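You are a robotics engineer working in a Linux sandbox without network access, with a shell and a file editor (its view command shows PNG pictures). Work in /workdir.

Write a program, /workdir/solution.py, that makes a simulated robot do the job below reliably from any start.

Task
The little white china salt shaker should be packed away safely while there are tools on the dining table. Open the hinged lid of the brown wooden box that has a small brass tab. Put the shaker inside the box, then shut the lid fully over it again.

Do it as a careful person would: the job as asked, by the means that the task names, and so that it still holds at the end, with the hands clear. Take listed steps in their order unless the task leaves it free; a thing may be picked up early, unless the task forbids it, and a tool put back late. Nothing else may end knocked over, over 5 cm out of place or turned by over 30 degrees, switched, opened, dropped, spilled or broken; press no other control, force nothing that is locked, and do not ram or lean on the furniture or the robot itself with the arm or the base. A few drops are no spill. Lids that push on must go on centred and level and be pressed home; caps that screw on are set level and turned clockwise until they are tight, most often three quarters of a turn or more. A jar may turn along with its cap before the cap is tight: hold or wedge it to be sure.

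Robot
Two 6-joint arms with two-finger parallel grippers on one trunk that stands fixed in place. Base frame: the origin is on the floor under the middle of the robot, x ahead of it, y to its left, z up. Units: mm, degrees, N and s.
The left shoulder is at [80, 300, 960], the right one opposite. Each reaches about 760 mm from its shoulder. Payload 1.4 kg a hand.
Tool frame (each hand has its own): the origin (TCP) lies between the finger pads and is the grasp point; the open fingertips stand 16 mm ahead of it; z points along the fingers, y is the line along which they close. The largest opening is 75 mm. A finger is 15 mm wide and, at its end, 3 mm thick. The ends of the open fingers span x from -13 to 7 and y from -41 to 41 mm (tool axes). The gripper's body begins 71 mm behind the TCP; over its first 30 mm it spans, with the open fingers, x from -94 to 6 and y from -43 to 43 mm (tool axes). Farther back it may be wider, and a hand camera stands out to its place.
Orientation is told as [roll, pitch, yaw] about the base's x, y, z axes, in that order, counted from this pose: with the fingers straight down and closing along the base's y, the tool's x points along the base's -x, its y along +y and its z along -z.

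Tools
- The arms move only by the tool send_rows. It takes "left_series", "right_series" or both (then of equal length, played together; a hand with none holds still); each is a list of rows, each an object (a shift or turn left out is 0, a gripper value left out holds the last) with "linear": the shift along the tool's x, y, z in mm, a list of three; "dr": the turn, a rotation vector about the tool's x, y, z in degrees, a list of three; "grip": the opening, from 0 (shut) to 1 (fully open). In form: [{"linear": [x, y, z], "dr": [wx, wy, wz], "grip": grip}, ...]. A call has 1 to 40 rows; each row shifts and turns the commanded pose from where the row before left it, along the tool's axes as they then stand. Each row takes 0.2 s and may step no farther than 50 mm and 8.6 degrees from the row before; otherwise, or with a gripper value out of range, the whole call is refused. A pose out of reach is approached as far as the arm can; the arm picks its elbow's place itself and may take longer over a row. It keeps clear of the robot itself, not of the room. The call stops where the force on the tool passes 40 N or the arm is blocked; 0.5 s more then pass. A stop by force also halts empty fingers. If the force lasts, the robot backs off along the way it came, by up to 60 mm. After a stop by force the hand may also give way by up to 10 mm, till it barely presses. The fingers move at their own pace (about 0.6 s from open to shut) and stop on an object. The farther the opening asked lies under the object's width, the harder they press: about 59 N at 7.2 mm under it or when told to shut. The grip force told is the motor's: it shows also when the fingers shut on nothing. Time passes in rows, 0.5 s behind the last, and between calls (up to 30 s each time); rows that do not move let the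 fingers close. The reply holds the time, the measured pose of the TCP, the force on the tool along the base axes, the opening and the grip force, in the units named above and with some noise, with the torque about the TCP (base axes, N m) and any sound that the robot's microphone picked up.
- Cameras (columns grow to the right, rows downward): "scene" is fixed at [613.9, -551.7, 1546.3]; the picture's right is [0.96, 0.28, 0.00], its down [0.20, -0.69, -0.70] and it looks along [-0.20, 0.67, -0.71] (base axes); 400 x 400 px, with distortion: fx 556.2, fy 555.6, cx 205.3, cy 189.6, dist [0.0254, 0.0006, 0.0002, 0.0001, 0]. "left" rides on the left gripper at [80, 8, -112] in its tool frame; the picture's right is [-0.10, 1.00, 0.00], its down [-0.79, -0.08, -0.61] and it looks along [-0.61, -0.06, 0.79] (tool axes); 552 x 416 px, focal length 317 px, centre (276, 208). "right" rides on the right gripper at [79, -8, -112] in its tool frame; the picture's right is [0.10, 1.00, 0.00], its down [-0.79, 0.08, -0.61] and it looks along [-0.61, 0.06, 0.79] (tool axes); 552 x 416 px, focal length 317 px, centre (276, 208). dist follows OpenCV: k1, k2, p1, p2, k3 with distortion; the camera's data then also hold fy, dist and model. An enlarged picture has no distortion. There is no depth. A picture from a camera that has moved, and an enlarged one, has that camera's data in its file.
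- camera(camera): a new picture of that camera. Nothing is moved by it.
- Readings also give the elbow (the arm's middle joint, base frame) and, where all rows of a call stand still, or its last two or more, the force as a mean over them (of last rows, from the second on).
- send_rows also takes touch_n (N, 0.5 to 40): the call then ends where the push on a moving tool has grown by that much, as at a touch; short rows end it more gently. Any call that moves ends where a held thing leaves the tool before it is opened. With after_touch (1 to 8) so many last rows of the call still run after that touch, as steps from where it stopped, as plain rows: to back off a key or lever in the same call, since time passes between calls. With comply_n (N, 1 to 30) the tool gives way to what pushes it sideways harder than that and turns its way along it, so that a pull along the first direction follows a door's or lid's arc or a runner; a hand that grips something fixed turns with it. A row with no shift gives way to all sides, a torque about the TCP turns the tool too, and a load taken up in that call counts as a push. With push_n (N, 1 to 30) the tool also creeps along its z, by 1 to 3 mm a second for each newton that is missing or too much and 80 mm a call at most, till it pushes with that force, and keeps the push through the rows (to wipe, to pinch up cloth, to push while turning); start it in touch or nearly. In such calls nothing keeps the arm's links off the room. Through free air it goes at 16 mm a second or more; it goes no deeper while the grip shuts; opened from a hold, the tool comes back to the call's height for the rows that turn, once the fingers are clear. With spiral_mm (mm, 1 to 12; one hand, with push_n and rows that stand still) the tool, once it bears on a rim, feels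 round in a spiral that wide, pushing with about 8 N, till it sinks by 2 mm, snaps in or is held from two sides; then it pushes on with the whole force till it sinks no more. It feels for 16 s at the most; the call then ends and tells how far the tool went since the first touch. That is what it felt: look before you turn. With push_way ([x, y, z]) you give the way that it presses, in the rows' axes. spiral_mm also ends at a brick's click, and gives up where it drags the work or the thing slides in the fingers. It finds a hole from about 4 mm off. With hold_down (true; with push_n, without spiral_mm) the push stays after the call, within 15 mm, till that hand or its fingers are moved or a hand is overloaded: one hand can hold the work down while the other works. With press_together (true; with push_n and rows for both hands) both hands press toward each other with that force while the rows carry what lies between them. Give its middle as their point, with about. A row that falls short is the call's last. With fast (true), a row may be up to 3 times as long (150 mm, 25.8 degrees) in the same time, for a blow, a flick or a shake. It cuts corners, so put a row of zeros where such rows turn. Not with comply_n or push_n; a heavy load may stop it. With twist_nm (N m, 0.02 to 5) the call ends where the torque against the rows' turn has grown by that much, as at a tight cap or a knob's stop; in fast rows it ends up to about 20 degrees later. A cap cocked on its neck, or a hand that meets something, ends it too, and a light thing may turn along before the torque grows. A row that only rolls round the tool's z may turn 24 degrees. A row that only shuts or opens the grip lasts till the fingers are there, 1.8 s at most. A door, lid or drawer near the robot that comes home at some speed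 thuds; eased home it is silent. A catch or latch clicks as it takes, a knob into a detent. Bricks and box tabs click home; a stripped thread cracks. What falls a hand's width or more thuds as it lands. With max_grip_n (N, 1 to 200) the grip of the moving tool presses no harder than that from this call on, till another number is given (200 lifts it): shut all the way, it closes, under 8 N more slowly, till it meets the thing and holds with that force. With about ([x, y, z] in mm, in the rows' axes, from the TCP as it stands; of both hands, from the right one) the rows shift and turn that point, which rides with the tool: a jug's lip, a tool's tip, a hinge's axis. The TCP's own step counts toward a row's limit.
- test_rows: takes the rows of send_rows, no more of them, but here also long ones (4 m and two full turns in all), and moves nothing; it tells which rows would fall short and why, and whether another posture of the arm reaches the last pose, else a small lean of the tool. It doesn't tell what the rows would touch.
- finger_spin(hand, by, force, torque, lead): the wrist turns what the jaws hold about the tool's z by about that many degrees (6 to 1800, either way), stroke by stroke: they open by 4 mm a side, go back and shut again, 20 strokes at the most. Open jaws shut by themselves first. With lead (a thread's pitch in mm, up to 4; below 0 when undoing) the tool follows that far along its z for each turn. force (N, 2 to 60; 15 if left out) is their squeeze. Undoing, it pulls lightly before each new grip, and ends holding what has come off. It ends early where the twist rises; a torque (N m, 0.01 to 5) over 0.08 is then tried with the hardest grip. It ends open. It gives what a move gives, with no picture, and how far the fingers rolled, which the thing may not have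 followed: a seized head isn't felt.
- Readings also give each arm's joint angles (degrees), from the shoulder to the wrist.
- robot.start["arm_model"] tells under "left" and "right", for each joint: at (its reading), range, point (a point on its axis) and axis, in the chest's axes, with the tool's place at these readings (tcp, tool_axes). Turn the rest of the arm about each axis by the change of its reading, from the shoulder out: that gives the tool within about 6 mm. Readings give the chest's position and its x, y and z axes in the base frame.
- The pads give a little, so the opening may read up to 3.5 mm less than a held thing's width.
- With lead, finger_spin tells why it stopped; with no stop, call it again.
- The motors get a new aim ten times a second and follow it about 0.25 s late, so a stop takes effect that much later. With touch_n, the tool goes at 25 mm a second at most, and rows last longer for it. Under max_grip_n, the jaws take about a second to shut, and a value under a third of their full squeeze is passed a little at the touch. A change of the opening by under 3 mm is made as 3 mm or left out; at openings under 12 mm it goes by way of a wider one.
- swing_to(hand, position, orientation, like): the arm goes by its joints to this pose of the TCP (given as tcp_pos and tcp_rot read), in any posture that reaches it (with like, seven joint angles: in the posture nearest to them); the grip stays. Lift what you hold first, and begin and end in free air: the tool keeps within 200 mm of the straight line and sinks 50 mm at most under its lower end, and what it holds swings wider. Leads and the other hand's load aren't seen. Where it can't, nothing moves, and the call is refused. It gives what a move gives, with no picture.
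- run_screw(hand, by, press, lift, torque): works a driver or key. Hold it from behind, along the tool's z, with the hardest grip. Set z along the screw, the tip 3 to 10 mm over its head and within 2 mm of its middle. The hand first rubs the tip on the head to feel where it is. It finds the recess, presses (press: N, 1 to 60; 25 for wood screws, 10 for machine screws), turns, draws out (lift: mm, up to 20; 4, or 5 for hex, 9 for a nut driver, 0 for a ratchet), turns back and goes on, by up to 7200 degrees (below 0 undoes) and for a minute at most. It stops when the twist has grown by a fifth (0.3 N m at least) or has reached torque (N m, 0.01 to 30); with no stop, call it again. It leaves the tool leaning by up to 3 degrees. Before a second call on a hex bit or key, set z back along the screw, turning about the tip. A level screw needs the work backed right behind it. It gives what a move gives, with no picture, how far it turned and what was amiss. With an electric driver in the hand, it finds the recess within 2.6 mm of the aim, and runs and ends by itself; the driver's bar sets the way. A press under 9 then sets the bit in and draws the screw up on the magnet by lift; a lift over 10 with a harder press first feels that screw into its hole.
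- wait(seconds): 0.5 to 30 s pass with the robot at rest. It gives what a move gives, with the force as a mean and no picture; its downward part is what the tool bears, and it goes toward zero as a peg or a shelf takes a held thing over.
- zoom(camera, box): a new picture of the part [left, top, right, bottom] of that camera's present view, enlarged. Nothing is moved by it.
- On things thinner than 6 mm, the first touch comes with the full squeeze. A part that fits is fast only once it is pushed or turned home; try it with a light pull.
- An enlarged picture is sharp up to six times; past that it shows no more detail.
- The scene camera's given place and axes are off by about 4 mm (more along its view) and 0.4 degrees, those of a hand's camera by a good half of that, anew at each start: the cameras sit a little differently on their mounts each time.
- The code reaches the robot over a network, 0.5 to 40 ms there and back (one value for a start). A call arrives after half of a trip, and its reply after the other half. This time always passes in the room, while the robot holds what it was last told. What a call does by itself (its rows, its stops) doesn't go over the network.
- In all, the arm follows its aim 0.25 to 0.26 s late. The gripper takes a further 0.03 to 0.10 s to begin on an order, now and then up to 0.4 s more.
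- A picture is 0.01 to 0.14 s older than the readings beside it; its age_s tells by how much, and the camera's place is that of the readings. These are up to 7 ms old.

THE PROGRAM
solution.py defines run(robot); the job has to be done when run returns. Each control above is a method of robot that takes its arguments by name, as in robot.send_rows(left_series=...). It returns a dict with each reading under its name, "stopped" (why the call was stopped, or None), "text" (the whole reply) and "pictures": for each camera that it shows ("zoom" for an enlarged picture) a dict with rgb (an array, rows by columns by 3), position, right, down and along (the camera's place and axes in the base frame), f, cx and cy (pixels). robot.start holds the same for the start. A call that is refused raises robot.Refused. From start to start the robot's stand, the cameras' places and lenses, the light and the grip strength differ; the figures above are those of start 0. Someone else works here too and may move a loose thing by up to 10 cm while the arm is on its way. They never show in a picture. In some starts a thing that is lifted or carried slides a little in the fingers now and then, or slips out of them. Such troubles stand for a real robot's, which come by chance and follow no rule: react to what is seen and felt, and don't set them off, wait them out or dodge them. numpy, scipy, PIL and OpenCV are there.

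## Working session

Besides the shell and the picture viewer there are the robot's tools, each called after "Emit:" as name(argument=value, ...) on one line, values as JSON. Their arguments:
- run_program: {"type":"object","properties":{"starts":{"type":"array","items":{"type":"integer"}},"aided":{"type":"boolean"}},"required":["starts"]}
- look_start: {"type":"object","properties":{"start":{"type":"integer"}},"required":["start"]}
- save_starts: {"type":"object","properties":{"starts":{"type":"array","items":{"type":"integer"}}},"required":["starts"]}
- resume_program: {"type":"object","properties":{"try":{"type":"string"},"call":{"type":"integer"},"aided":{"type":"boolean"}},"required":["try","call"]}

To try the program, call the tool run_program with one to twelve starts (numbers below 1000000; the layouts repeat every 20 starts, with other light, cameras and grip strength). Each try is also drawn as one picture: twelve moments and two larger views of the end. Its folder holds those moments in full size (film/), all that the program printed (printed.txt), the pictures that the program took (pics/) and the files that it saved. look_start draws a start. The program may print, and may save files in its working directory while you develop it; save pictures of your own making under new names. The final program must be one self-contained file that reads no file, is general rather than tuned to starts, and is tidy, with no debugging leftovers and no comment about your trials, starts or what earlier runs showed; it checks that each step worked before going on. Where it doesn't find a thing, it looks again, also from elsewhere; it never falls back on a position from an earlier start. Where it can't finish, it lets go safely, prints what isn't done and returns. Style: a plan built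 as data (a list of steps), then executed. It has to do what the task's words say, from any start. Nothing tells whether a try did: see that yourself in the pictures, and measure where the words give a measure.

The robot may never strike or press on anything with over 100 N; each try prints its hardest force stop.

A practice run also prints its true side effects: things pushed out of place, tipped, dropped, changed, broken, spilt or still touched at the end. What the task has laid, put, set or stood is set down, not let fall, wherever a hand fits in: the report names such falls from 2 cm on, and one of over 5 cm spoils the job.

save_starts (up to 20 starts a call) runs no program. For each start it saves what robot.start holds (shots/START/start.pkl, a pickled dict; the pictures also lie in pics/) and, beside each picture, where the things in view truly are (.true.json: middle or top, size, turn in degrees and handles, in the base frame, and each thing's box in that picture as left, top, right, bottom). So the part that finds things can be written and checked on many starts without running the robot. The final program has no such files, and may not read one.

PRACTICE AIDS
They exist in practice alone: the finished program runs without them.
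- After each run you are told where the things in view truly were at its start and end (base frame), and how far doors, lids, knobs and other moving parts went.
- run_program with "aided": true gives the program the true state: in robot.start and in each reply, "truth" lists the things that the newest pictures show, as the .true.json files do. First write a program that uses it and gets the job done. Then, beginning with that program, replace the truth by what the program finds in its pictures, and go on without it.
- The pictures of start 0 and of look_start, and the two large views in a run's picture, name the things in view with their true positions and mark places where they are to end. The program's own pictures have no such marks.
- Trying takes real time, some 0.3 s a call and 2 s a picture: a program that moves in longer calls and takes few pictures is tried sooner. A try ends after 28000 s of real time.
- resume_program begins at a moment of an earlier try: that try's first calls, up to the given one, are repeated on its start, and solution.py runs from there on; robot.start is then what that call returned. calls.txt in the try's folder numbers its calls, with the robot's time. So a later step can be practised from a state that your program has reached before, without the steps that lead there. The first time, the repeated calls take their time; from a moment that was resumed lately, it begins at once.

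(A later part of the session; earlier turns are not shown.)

View /workdir/dev/m.png

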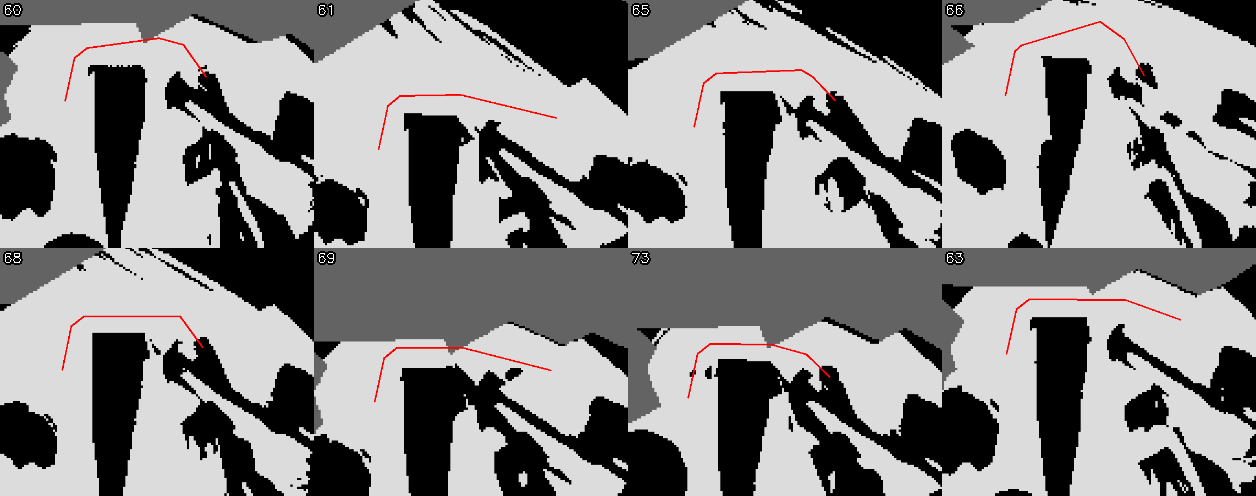

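```bash
cd /workdir && ls && wc -l parts/*.py && cat dev/build.sh
```

```text
dev
parts
pics
runs
shots
solution.py
start0
  128 parts/10_geometry.py
  181 parts/20_shapes.py
  179 parts/30_vision.py
  132 parts/40_belief.py
  122 parts/45_search.py
  131 parts/50_arm.py
  158 parts/60_planning.py
  503 parts/70_job.py
   55 parts/80_plan.py
 1589 total
#!/bin/bash
# build.sh [extra files]: concatenates parts (and dev extras) into solution.py
cd /workdir
python3 - "$@" <<'P'
import sys,glob
fs=sorted(glob.glob('parts/*.py'))+sys.argv[1:]
open('solution.py','w').write('\n\n\n'.join(open(f).read().strip('\n') for f in fs)+'\n')
P
python3 -c "exec(open('/workdir/solution.py').read())"
```

```bash
cd /workdir && cat parts/10_geometry.py parts/20_shapes.py parts/30_vision.py
```

```text
import collections
import contextlib
import heapq
import itertools

import cv2
import numpy as np
from scipy.spatial.transform import Rotation

# ---------------------------------------------------------------- geometry

FINGERS_DOWN = np.diag([-1.0, 1.0, -1.0])
UP = np.array([0.0, 0.0, 1.0])


def rot(vector):
    """Rotation matrix of a rotation vector in degrees."""
    return cv2.Rodrigues(np.radians(np.asarray(vector, float)))[0]


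def rotvec(matrix):
    return Rotation.from_matrix(matrix).as_rotvec(degrees=True)


def pose(matrix=np.eye(3), place=(0, 0, 0)):
    out = np.eye(4)
    out[:3, :3], out[:3, 3] = matrix, place
    return out


def nudge(values):
    """A frame from a shift and a rotation vector."""
    return pose(rot(values[3:6]), values[:3])


def inv(frame):
    return pose(frame[:3, :3].T, -frame[:3, :3].T @ frame[:3, 3])


def apply(frame, points):
    return np.asarray(points, float) @ frame[:3, :3].T + frame[:3, 3]


def shifted(frame, by):
    """The same frame moved along the base axes."""
    return pose(frame[:3, :3], frame[:3, 3] + by)


def unit(vectors):
    return vectors / (np.linalg.norm(vectors, axis=-1, keepdims=True) + 1e-12)


def difference(a, b):
    """Shift (mm) and turn (degrees), in base axes, that lead from frame a to frame b."""
    return np.r_[b[:3, 3] - a[:3, 3], rotvec(b[:3, :3] @ a[:3, :3].T)]


def between(a, b, share):
    step = difference(a, b) * share
    return pose(rot(step[3:]) @ a[:3, :3], a[:3, 3] + step[:3])


def steps_between(a, b, pace):
    """How many steps lead from frame a to frame b, each of at most pace mm and a sixth as many degrees."""
    step = difference(a, b)
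    return max(1, int(np.ceil(max(np.linalg.norm(step[:3]), 6 * np.linalg.norm(step[3:])) / pace)))


def aimed(heading, tilt, roll=0.0):
    """Tool axes with the fingers tilted up from straight down toward a heading."""
    return rot([0, 0, heading]) @ rot([0, -tilt, 0]) @ FINGERS_DOWN @ rot([0, 0, roll])


def grid(*axes):
    return np.stack(np.meshgrid(*axes, indexing="ij"), -1).reshape(-1, len(axes)).astype(float)


class Chain:
    """Kinematics of one arm."""

    JOINTS = [0, 1, 3, 4, 5, 6]
    STRETCHED_ELBOW = 22.0

    def __init__(self, start, side):
        model = start["arm_model"][side]
        chest = pose(np.array(start["chest axes"]).T, start["chest position"])
        self.home = np.array(model["at"])[self.JOINTS]
        self.limits = np.array(model["range"])[self.JOINTS] + [1.0, -1.0]
        self.limits[2, 0] = self.STRETCHED_ELBOW
        self.points = apply(chest, np.array(model["point"])[self.JOINTS])
        self.axes = unit(np.array(model["axis"])[self.JOINTS] @ chest[:3, :3].T)
        axes = Rotation.from_matrix(np.array(model["tool_axes"]).T).as_matrix()
        self.tool = chest @ pose(axes, model["tcp"])

    def links(self, angles):
        frames = [np.eye(4)]
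        for point, axis, turn in zip(self.points, self.axes, angles - self.home):
            matrix = rot(axis * turn)
            frames.append(frames[-1] @ pose(matrix, point - matrix @ point))
        return np.array(frames[1:])

    def forward(self, angles):
        return self.links(angles)[-1] @ self.tool

    def motion(self, angles):
        """The tool's pose, and its shift and turn for a degree of each joint."""
        links = self.links(angles)
        tool = links[-1] @ self.tool
        axes = np.einsum("nij,nj->ni", links[:, :3, :3], self.axes)
        points = np.einsum("nij,nj->ni", links[:, :3, :3], self.points) + links[:, :3, 3]
        return tool, np.c_[np.radians(np.cross(axes, tool[:3, 3] - points)), axes].T

    def solve(self, goal, angles, errors=0.0, free=False):
        """Joint readings for a tool pose, given their errors, and by how much (mm) they miss it."""
        weight = np.array([1, 1, 1, 4, 4, 4])
        low, high = (angles - 1, angles + 1) if free else self.limits.T
        for _ in range(25):
            tool, jacobian = self.motion(angles + errors)
            miss, jacobian = difference(tool, goal) * weight, jacobian * weight[:, None]
            if np.linalg.norm(miss) < 0.02:
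                break
            for _ in range(2):  # the second time without the joints that are at their limits
                step = np.linalg.solve(jacobian.T @ jacobian + 0.02 * np.eye(6), jacobian.T @ miss)
                jacobian = jacobian * (np.where(step > 0, high - angles, angles - low) > 0)
            angles = np.clip(angles + step * min(1, 25 / np.abs(step).max()), low, high)
        return angles, np.linalg.norm(miss)


# ---------------------------------------------------------------- shapes

TABLE_HEIGHT = 750.0

# The box's frame: origin under its middle, x along the hinge, the tab toward -y.
BODY = np.array([[-75, -50, 0], [75, 50, 90.0]])
HOLLOW = np.array([[-71, -46, 5.5], [71, 46, 90.0]])
LID = np.array([[-75, -50, 91], [75, 50, 99.2]])
TAB = np.array([[-16, -66.3, 92.5], [16, -50, 98]])
LABEL = np.array([[-42, -50.3, 24], [42, -50.3, 49.5]])
HINGE = np.array([0, 50, 99.0])
LID_OPEN = 100.0
ROUNDING = 1.5
EDGE_NOISE = 2.5


def lid_frame(angle):
    """Carries the shut lid to this opening angle, in the box's frame."""
    matrix = rot([-angle, 0, 0])
    return pose(matrix, HINGE - matrix @ HINGE)


def walls():
    blocks = []
    for axis, end in ((0, 0), (0, 1), (1, 0), (1, 1), (2, 0)):
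        block = BODY.copy()
        block[1 - end, axis] = HOLLOW[end, axis]
        blocks.append(block)
    return blocks


def block_edges(block, rounding, step=4.0):
    """Rows of (point on the rounding's axis, one face normal, the other, piece of edge) along a block's edges."""
    inner, axes, rows = block + [[rounding], [-rounding]], np.eye(3), []
    for k in range(3):
        i, j, length = (k + 1) % 3, (k + 2) % 3, np.ptp(inner[:, k])
        count = int(np.ceil(length / step))
        for a, b, share in grid([0, 1], [0, 1], (np.arange(count) + 0.5) / max(count, 1)):
            point = np.zeros(3)
            point[[i, j, k]] = inner[int(a), i], inner[int(b), j], inner[0, k] + share * length
            rows.append([point, axes[i] * (2 * a - 1), axes[j] * (2 * b - 1), axes[k] * length / count])
    return np.array(rows)


def blocked(eye, points, blocks):
    """Which points are hidden from the eye by any of these blocks."""
    blocks = np.array(blocks) + [[0.9], [-0.9]]
    crossing = (blocks[:, :, None] - eye) / (points - eye + 1e-9)
    enter, leave = crossing.min(1).max(2), crossing.max(1).min(2)
    return ((enter < leave) & (enter < 1) & (leave > 0)).any(0)


def edge_contour(edges, eye, rounding):
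    """Where rounded edges show from the eye: points, directions, outward normals and weights."""
    centre, first, second, along = edges.transpose(1, 0, 2)
    sight, corner = eye - centre, (first + second) / 2 ** 0.5
    facing = 1 * ((sight * first).sum(1) > rounding) + ((sight * second).sum(1) > rounding)
    rim = unit(np.cross(along, sight))
    rim *= np.sign((rim * corner).sum(1))[:, None]
    outward = np.where(facing[:, None] == 1, rim, corner)
    return centre + rounding * outward, along, outward, np.array([0, 1, 0.15])[facing]


WALLS = walls()
BODY_EDGES = block_edges(BODY, ROUNDING)
LID_EDGES = np.vstack([block_edges(LID, ROUNDING, 2.5), block_edges(TAB, ROUNDING, 2)])
LABEL_EDGES = block_edges(LABEL, 0)
LABEL_EDGES = LABEL_EDGES[LABEL_EDGES[:, 1:3, 1].sum(1) < 0]
MOUTH_EDGES = block_edges(HOLLOW, 0)
MOUTH_EDGES = MOUTH_EDGES[MOUTH_EDGES[:, 1:3, 2].sum(1) > 0] * [[1, 1, 1], [-1, -1, 1], [-1, -1, 1], [1, 1, 1]]


def behind_box(eye, points, angle):
    """Which points (box frame) the box or its lid hides from the eye."""
    to_lid = inv(lid_frame(angle))
    return blocked(eye, points, WALLS) | blocked(apply(to_lid, eye), apply(to_lid, points), [LID, TAB])


def box_outline(box, angle):
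    """Outline of the box, given its frame in the camera's frame and its lid's angle."""
    eye, lid = inv(box)[:3, 3], lid_frame(angle)
    points, along, outward, weight = edge_contour(LID_EDGES, apply(inv(lid), eye), ROUNDING)
    seam = (LID_EDGES[:, 0, 2] < LID[:, 2].mean()) & (LID_EDGES[:, 0, 1] > LID[0, 1]) & (LID_EDGES[:, 1:3, 2].sum(1) < 0)
    parts = [(apply(lid, points), along @ lid[:3, :3].T, outward @ lid[:3, :3].T, weight * ~(seam & (angle < 8)))]
    points, along, outward, weight = edge_contour(BODY_EDGES, eye, ROUNDING)
    top = BODY_EDGES[:, 1:3, 2].sum(1) > 0
    # Seen at a slant, the varnish mirrors the tablecloth and the edges near the foot fade.
    squareness = (BODY_EDGES[:, 1:3] * unit(eye - points)[:, None]).sum(2).max(1)
    weight *= np.where(points[:, 2] < 5, 0.1 + 0.9 * ramp(squareness, 0.15, 0.45), 1)
    parts.append((points, along, outward, np.where(top, (weight > 0) * 0.5 * (angle > 8), weight)))
    points, along, outward, weight = edge_contour(MOUTH_EDGES, eye, 0)
    parts.append((points, along, outward, (weight > 0) * 0.5 * (angle > 8)))
    points, first, second, along = LABEL_EDGES.transpose(1, 0, 2)
    facing = unit(eye - LABEL.mean(0))[1] < -0.08
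    parts.append((points, along, (first + second) * [1, 0, 1], np.full(len(points), 1.0 * facing)))
    points, along, outward, weight = map(np.concatenate, zip(*parts))
    weight *= ~behind_box(eye, points, angle)
    pale = np.arange(len(points)) >= len(points) - len(LABEL_EDGES)
    return Outline(apply(box, points), along @ box[:3, :3].T, outward @ box[:3, :3].T, weight, pale)


# The shaker's frame: origin under its foot, z up its axis. Its profile is a list of (radius, height).
SHAKER = np.array([[0, 0], [18, 0], [18.9, 2], [20, 51.3], [14, 61.7], [14.7, 62.2], [14.7, 72], [13.3, 74.6], [11, 75],
                   [0, 75]])
SHAKER_RADIUS = 19.3
SHAKER_MIDDLE = 27.0
SHAKER_HULL = np.array([[r * np.cos(a), r * np.sin(a), z] for a in np.arange(12) * np.pi / 6
                        for r, z in ((19, 0), (19.3, 17), (19.7, 34), (20, 51), (15, 63), (15, 75))])


def shaker_outline(shaker, box, angle):
    """Outline of the shaker where the box doesn't hide it, given both frames in the camera's frame."""
    eye = inv(shaker)[:3, 3]
    distance, bearing = np.hypot(*eye[:2]), np.arctan2(eye[1], eye[0])
    normals = unit(np.diff(SHAKER, axis=0))[:, ::-1] * [1, -1]
    limits = (SHAKER[:-1, 0] - normals[:, 1] * (eye[2] - SHAKER[:-1, 1]) / (normals[:, 0] + 1e-9)) / distance
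    rows = []
    for k, (a, b) in enumerate(zip(SHAKER, SHAKER[1:])):
        count = int((b[1] - a[1]) / 2.2)
        for side, share in grid([-1, 1], (np.arange(count) + 0.5) / max(count, 1)):
            turn = side * np.arccos(np.clip(limits[k], -1, 1))
            rows.append([*(a + share * (b - a)), turn, 0, *(b - a) / count, *normals[k], abs(limits[k]) < 1])
        for turn in np.radians(np.arange(5, 360, 10)) if k else ():
            rim = (np.cos(turn) > limits[k - 1]) != (np.cos(turn) > limits[k])
            rows.append([*a, turn, np.radians(10) * a[0], 0, 0, *unit(normals[k - 1] + normals[k]), 0.7 * rim])
    radius, height, turn, around, *slope, out, up, weight = np.array(rows).T
    radial = np.c_[np.cos(bearing + turn), np.sin(bearing + turn), 0 * turn]
    points = radius[:, None] * radial + height[:, None] * UP
    along = around[:, None] * np.cross(UP, radial) + slope[0][:, None] * radial + slope[1][:, None] * UP
    probes = points + np.arange(2, 50, 4)[:, None, None] * unit(eye - points)
    inside = np.hypot(probes[..., 0], probes[..., 1]) < np.interp(probes[..., 2], *SHAKER.T[::-1]) - 1.2
    outward = out[:, None] * radial + up[:, None] * UP
    hidden = inside.any(0) | behind_box(inv(box)[:3, 3], apply(inv(box) @ shaker, points), angle)
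    turned = shaker[:3, :3].T
    return Outline(apply(shaker, points), along @ turned, outward @ turned, weight * ~hidden, height < 56)


def hand_parts(opening):
    """Convex pieces of the hand that its camera sees, in the tool's frame."""
    parts = [grid([7, -94], [-55, 55], [-57, -100])]
    for side in (-1, 1):
        inner = opening / 2
        tip = grid([7, -13], [inner, inner + 4], [17])
        base = grid([7, -90], [inner, inner + 33], [-62])
        parts.append(np.vstack([tip, base]) * [1, side, 1])
    return parts


def hand_cloud(opening):
    """Points on the fingers, the gripper's body and its camera, in the tool's frame."""
    depth = np.arange(-16, 70, 4.0)
    thick = np.interp(depth, [-16, 8, 27, 48, 62], [3, 6.5, 13, 21, 28])
    back = np.interp(depth, [-16, -9, 8, 42, 60], [-6, -12, -25, -58, -92])
    parts = [np.c_[7 + share * (back - 7), side * (opening / 2 + outer * thick), -depth]
             for share, side, outer in grid([0, 0.3, 1], [-1, 1], [0, 1])]
    parts.append(grid([6, -94], np.linspace(-43, 43, 9), [-72, -82, -92]))
    parts.append(grid([-14, -74], [-25, 0, 25], np.arange(-105, -280, -15)))
    parts.append(grid(np.arange(-10, 80, 5), [-12, 12], [-117, -129]))
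    parts.append(grid([70, 87, 104], [-20, 0, 20], [-105, -122, -139]))
    return np.vstack(parts)


FINGER_PROFILE = np.array([[-23.5, 0, -8], [-11, 0, 8.9], [-5, 0, 14.9], [6, 0, 14.8], [6, 2.9, 13.3], [6, 6.4, -8],
                           [6, 13.1, -27]])


def finger_outline(tool, opening):
    """Outline of the two fingertips, given the tool's frame in the camera's frame."""
    points, along, outward = [], [], []
    for side in (-1, 1):
        corners = (FINGER_PROFILE + [0, opening / 2, 0]) * [1, side, 1]
        middle = np.array([-5, side * (opening / 2 + 3), -15])
        for a, b, count in zip(corners, corners[1:], (8, 4, 4, 2, 8, 6)):
            line = a + (b - a) * ((np.arange(count) + 0.5) / count)[:, None]
            points.append(line)
            along.append(np.tile((b - a) / count, (count, 1)))
            outward.append(unit(line - middle))
    points, along, outward = map(np.concatenate, (points, along, outward))
    return Outline(apply(tool, points), along @ tool[:3, :3].T, outward @ tool[:3, :3].T, 1.5)


# ---------------------------------------------------------------- pictures

def sample(image, pixels):
    """Bilinear look-up at an array of (column, row) places."""
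    flat = np.float32(pixels).reshape(-1, 2)
    padded = np.vstack([flat, np.zeros((1024 - len(flat) % 1024, 2), np.float32)]).reshape(-1, 1024, 2)
    values = cv2.remap(image, padded, None, cv2.INTER_LINEAR, borderMode=cv2.BORDER_REPLICATE)
    return values.reshape((-1,) + image.shape[2:])[:len(flat)].reshape(pixels.shape[:-1] + image.shape[2:])


def ramp(values, zero, one):
    return np.clip((values - zero) / (one - zero), 0, 1)


def told_camera(picture):
    axes = np.c_[picture["right"], picture["down"], picture["along"]]
    return pose(Rotation.from_matrix(axes).as_matrix(), picture["position"])


class View:
    """An undistorted picture and its colour classes; camera gives the camera's true frame for a belief."""

    def __init__(self, picture, camera=None):
        self.f = picture["f"]
        self.centre = np.array([picture["cx"], picture["cy"]]) - 0.5
        self.rgb = picture["rgb"]
        if picture.get("dist") is not None:
            ideal = np.array([[self.f, 0, self.centre[0]], [0, self.f, self.centre[1]], [0, 0, 1]])
            lens = ideal.copy()
            lens[1, 1] = picture.get("fy", self.f)
            self.rgb = cv2.undistort(self.rgb, lens, np.array(picture["dist"], float), None, ideal)
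        self.camera = camera or (lambda belief: told_camera(picture) @ nudge(belief["scene"]))
        self.log = cv2.GaussianBlur(np.log(np.float32(self.rgb) + 20), (0, 0), 0.8)
        red, green, blue = cv2.split(self.log)
        self.cloth = ramp(green - red, 0.25, 0.5) * ramp(green, 3.7, 4.0)
        self.wood = ramp(red - green, -0.15, 0.05) * ramp(red - green, 0.75, 0.6) * ramp(green - blue, 0.05, 0.15)
        self.pale = (ramp(np.abs(red - green + 0.03), 0.4, 0.25) * ramp(np.abs(green - blue - 0.05), 0.35, 0.22)
                     * ramp(green, 4.4, 4.7))
        self.free = np.zeros(red.shape, np.float32)
        self.free[3:-3, 3:-3] = 1
        self.ridges = None

    def pixels(self, points):
        """Where points given in the camera's frame show."""
        return self.centre + self.f * points[..., :2] / np.maximum(points[..., 2:], 1.0)

    def hide(self, points, margin=4):
        """Rules out what the convex hull of these points (camera frame) covers."""
        hull = cv2.convexHull(np.int32(np.round(self.pixels(points))))
        cv2.fillConvexPoly(self.free, hull, 0)
        cv2.polylines(self.free, [hull], True, 0, 2 * margin)

    def edge_near(self, pixels, normals):
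        """How much of an edge across these normals lies within a few pixels, from 0 to 1."""
        if self.ridges is None:
            smooth = cv2.GaussianBlur(self.log, (0, 0), 1.0)
            across, down = cv2.Sobel(smooth, -1, 1, 0) / 8, cv2.Sobel(smooth, -1, 0, 1) / 8
            slopes = [np.linalg.norm(across * np.float32(np.cos(a)) + down * np.float32(np.sin(a)), axis=2)
                      for a in np.arange(8) * np.pi / 8]
            sharp = [ramp(slopes[k] - 1.5 * slopes[(k + 4) % 8], 0.01, 0.06) for k in range(8)]
            self.ridges = np.array([cv2.GaussianBlur(cv2.dilate(s, np.ones((3, 3))), (0, 0), 2) for s in sharp])
        way = np.int32(np.round(np.arctan2(normals[..., 1], normals[..., 0]) * 8 / np.pi)) % 8
        column = np.clip(np.int32(pixels[..., 0] + 0.5), 0, self.free.shape[1] - 1)
        row = np.clip(np.int32(pixels[..., 1] + 0.5), 0, self.free.shape[0] - 1)
        return self.ridges[way, row, column]


class Outline:
    """Points on the edges that a model should show, in the camera's frame.

    along is the piece of edge that each point stands for; pale marks the edges of white parts.
    """

    def __init__(self, points, along, outward, weight, pale=False):
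        self.points, self.along, self.outward = points, along, outward
        self.weight = weight * np.ones(len(points))
        self.pale = pale * np.ones(len(points))

    def drawn(self, view):
        """Pixels, outward normals and weights; a point weighs by the length of edge in sight that it stands for."""
        pixels = view.pixels(self.points)
        tangent = view.pixels(self.points + self.along) - pixels
        normals = unit(tangent[:, ::-1] * [1, -1])
        outward = view.pixels(self.points + self.outward) - pixels
        normals *= np.where((normals * outward).sum(1) < 0, -1, 1)[:, None]
        seen = (sample(view.free, pixels) > 0.99) & (self.points[:, 2] > 25)
        return pixels, normals, self.weight * seen * np.minimum(np.linalg.norm(tangent, axis=1) / 4, 3)

    def grain(self, view):
        """The pixels by which an edge may miss its point though the model fits."""
        return np.clip(0.4 * view.f / np.maximum(self.points[:, 2], 25), 1, 2.5)


def edge_offsets(view, pixels, normals, pale, reach):
    """Distance along each normal to the most likely edge, and how clear that edge is."""
    steps = np.arange(-reach.max() - 1.5, reach.max() + 1.6, 0.5)
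    sideways = np.array([-3, -1.5, 0, 1.5, 3])[:, None] * (normals[:, ::-1] * [1, -1])[:, None, None]
    line = pixels[:, None] + steps[:, None] * normals[:, None]
    colours = sample(view.log, line[:, :, None] + sideways).mean(2)
    change = colours[:, :-4] - colours[:, 4:]
    steps, line = steps[2:-2], line[:, 2:-2]
    strength = np.linalg.norm(change, axis=2)
    allowed = (change.sum(2) * pale[:, None] >= 0) * (1 - sample(view.cloth, line - 2.5 * normals[:, None]))
    allowed *= np.abs(steps) <= reach[:, None]
    before, here, after = strength[:, :-2], strength[:, 1:-1], strength[:, 2:]
    clear = (here >= before) * (here > after) * ramp(here, 0.05, 0.3) * allowed[:, 1:-1]
    best = (clear * np.exp(-(steps[1:-1] / reach[:, None]) ** 2)).argmax(1)
    at = np.arange(len(best)), best
    fine = 0.25 * (before[at] - after[at]) / np.minimum(before[at] - 2 * here[at] + after[at], -1e-6)
    return steps[1:-1][best] + np.clip(fine, -0.5, 0.5), clear[at]


def pixel_slopes(view, outline_at, state):
    """How the outline's pixels move with each number of the state."""
    here, *nudged = [view.pixels(outline_at(state + step).points) for step in 0.01 * np.eye(len(state) + 1, len(state), -1)]
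    return (np.stack(nudged, -1) - here[..., None]) / 0.01


def rough_fits(view, outline_at, mean, cover, count=3, draws=1000):
    """A few distinct states, drawn from the belief, whose outlines lie near edges of the right colours."""
    outline, spread, random = outline_at(mean), np.linalg.cholesky(cover), np.random.default_rng(0)
    pixels, normals, weight = outline.drawn(view)
    picks = np.searchsorted(np.cumsum(weight), (np.arange(120) + 0.5) / 120 * weight.sum())
    motion, normals = pixel_slopes(view, outline_at, mean)[picks] @ spread, normals[picks]
    wooden, gap = (outline.weight[picks] > 0.5) & (outline.pale[picks] == 0), 4 * normals
    guesses = random.standard_normal((draws, len(mean))) * np.linspace(0, 2, draws)[:, None] ** 0.5
    for jitter in (0.45, 0.25, 0.12, 0):
        moved = pixels[picks] + np.tensordot(guesses, motion, (1, 2))
        spilt = sample(view.cloth, moved - gap)
        border = sample(view.cloth, moved + gap) + sample(view.wood, moved - gap) - sample(view.wood, moved + gap)
        merit = view.edge_near(moved, normals) * (1 - spilt) - 0.5 * spilt + 0.3 * wooden * border
        score = (merit * sample(view.free, moved)).mean(1) - 0.002 * (guesses ** 2).sum(1)
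        if jitter:
            kept = guesses[np.argsort(-score)[:draws // 20]]
            tries = np.repeat(kept, 19, 0)
            guesses = np.vstack([kept, tries + jitter * random.standard_normal(tries.shape)])
    for _ in range(count):
        best = score.argmax()
        score[np.abs(((moved - moved[best]) * normals).sum(2)).mean(1) < 2] = -np.inf
        yield mean + spread @ guesses[best]


def fit_outline(view, outline_at, mean, cover):
    """Updates a Gaussian belief so that the model's outline lies on the picture's edges.

    Returns the new mean and covariance and a score: the share of the outline that was found, less if that is
    far from where it was expected, NaN if none is in sight.
    """
    expected = outline_at(mean).drawn(view)[2].sum()
    if expected < 12:
        return mean, cover, np.nan
    stiffness, results = np.linalg.inv(cover), [(-1, mean, cover, 0.0)]
    for state in rough_fits(view, outline_at, mean, cover):
        for turn, reach in enumerate((10, 8, 6, 4, 3, 2.5, 2.5)):
            outline = outline_at(state)
            pixels, normals, weight = outline.drawn(view)
            if turn % 3 == 0:
                motion = pixel_slopes(view, outline_at, state)
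            use = np.flatnonzero(weight)
            if not len(use):
                break
            weight, grain = weight[use], outline.grain(view)[use]
            offset, clear = edge_offsets(view, pixels[use], normals[use], outline.pale[use], np.maximum(reach, 2.5 * grain))
            jacobian = np.einsum("ni,nik->nk", normals[use], motion[use])
            step = np.zeros(len(state))
            for _ in range(5):
                left = offset - jacobian @ step
                trust = weight * clear / (1 + (left / np.maximum(1.2 * grain, reach / 3)) ** 2) ** 2
                trust /= (EDGE_NOISE * grain) ** 2
                information = stiffness + jacobian.T @ (trust[:, None] * jacobian)
                step = np.linalg.solve(information, jacobian.T @ (trust * offset) + stiffness @ (mean - state))
            state = state + step
        else:
            found = weight @ (ramp(clear, 0, 0.4) * ramp(np.abs(left) / grain, 2, 0.7))
            share = found / max(weight.sum(), 0.6 * expected)
            surprise = (state - mean) @ stiffness @ (state - mean)
            score = share - 0.01 * max(surprise - 15, 0)
            results.append((share - 0.002 * surprise, state, np.linalg.inv(information), score))
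    return max(results, key=lambda result: result[0])[1:]
```

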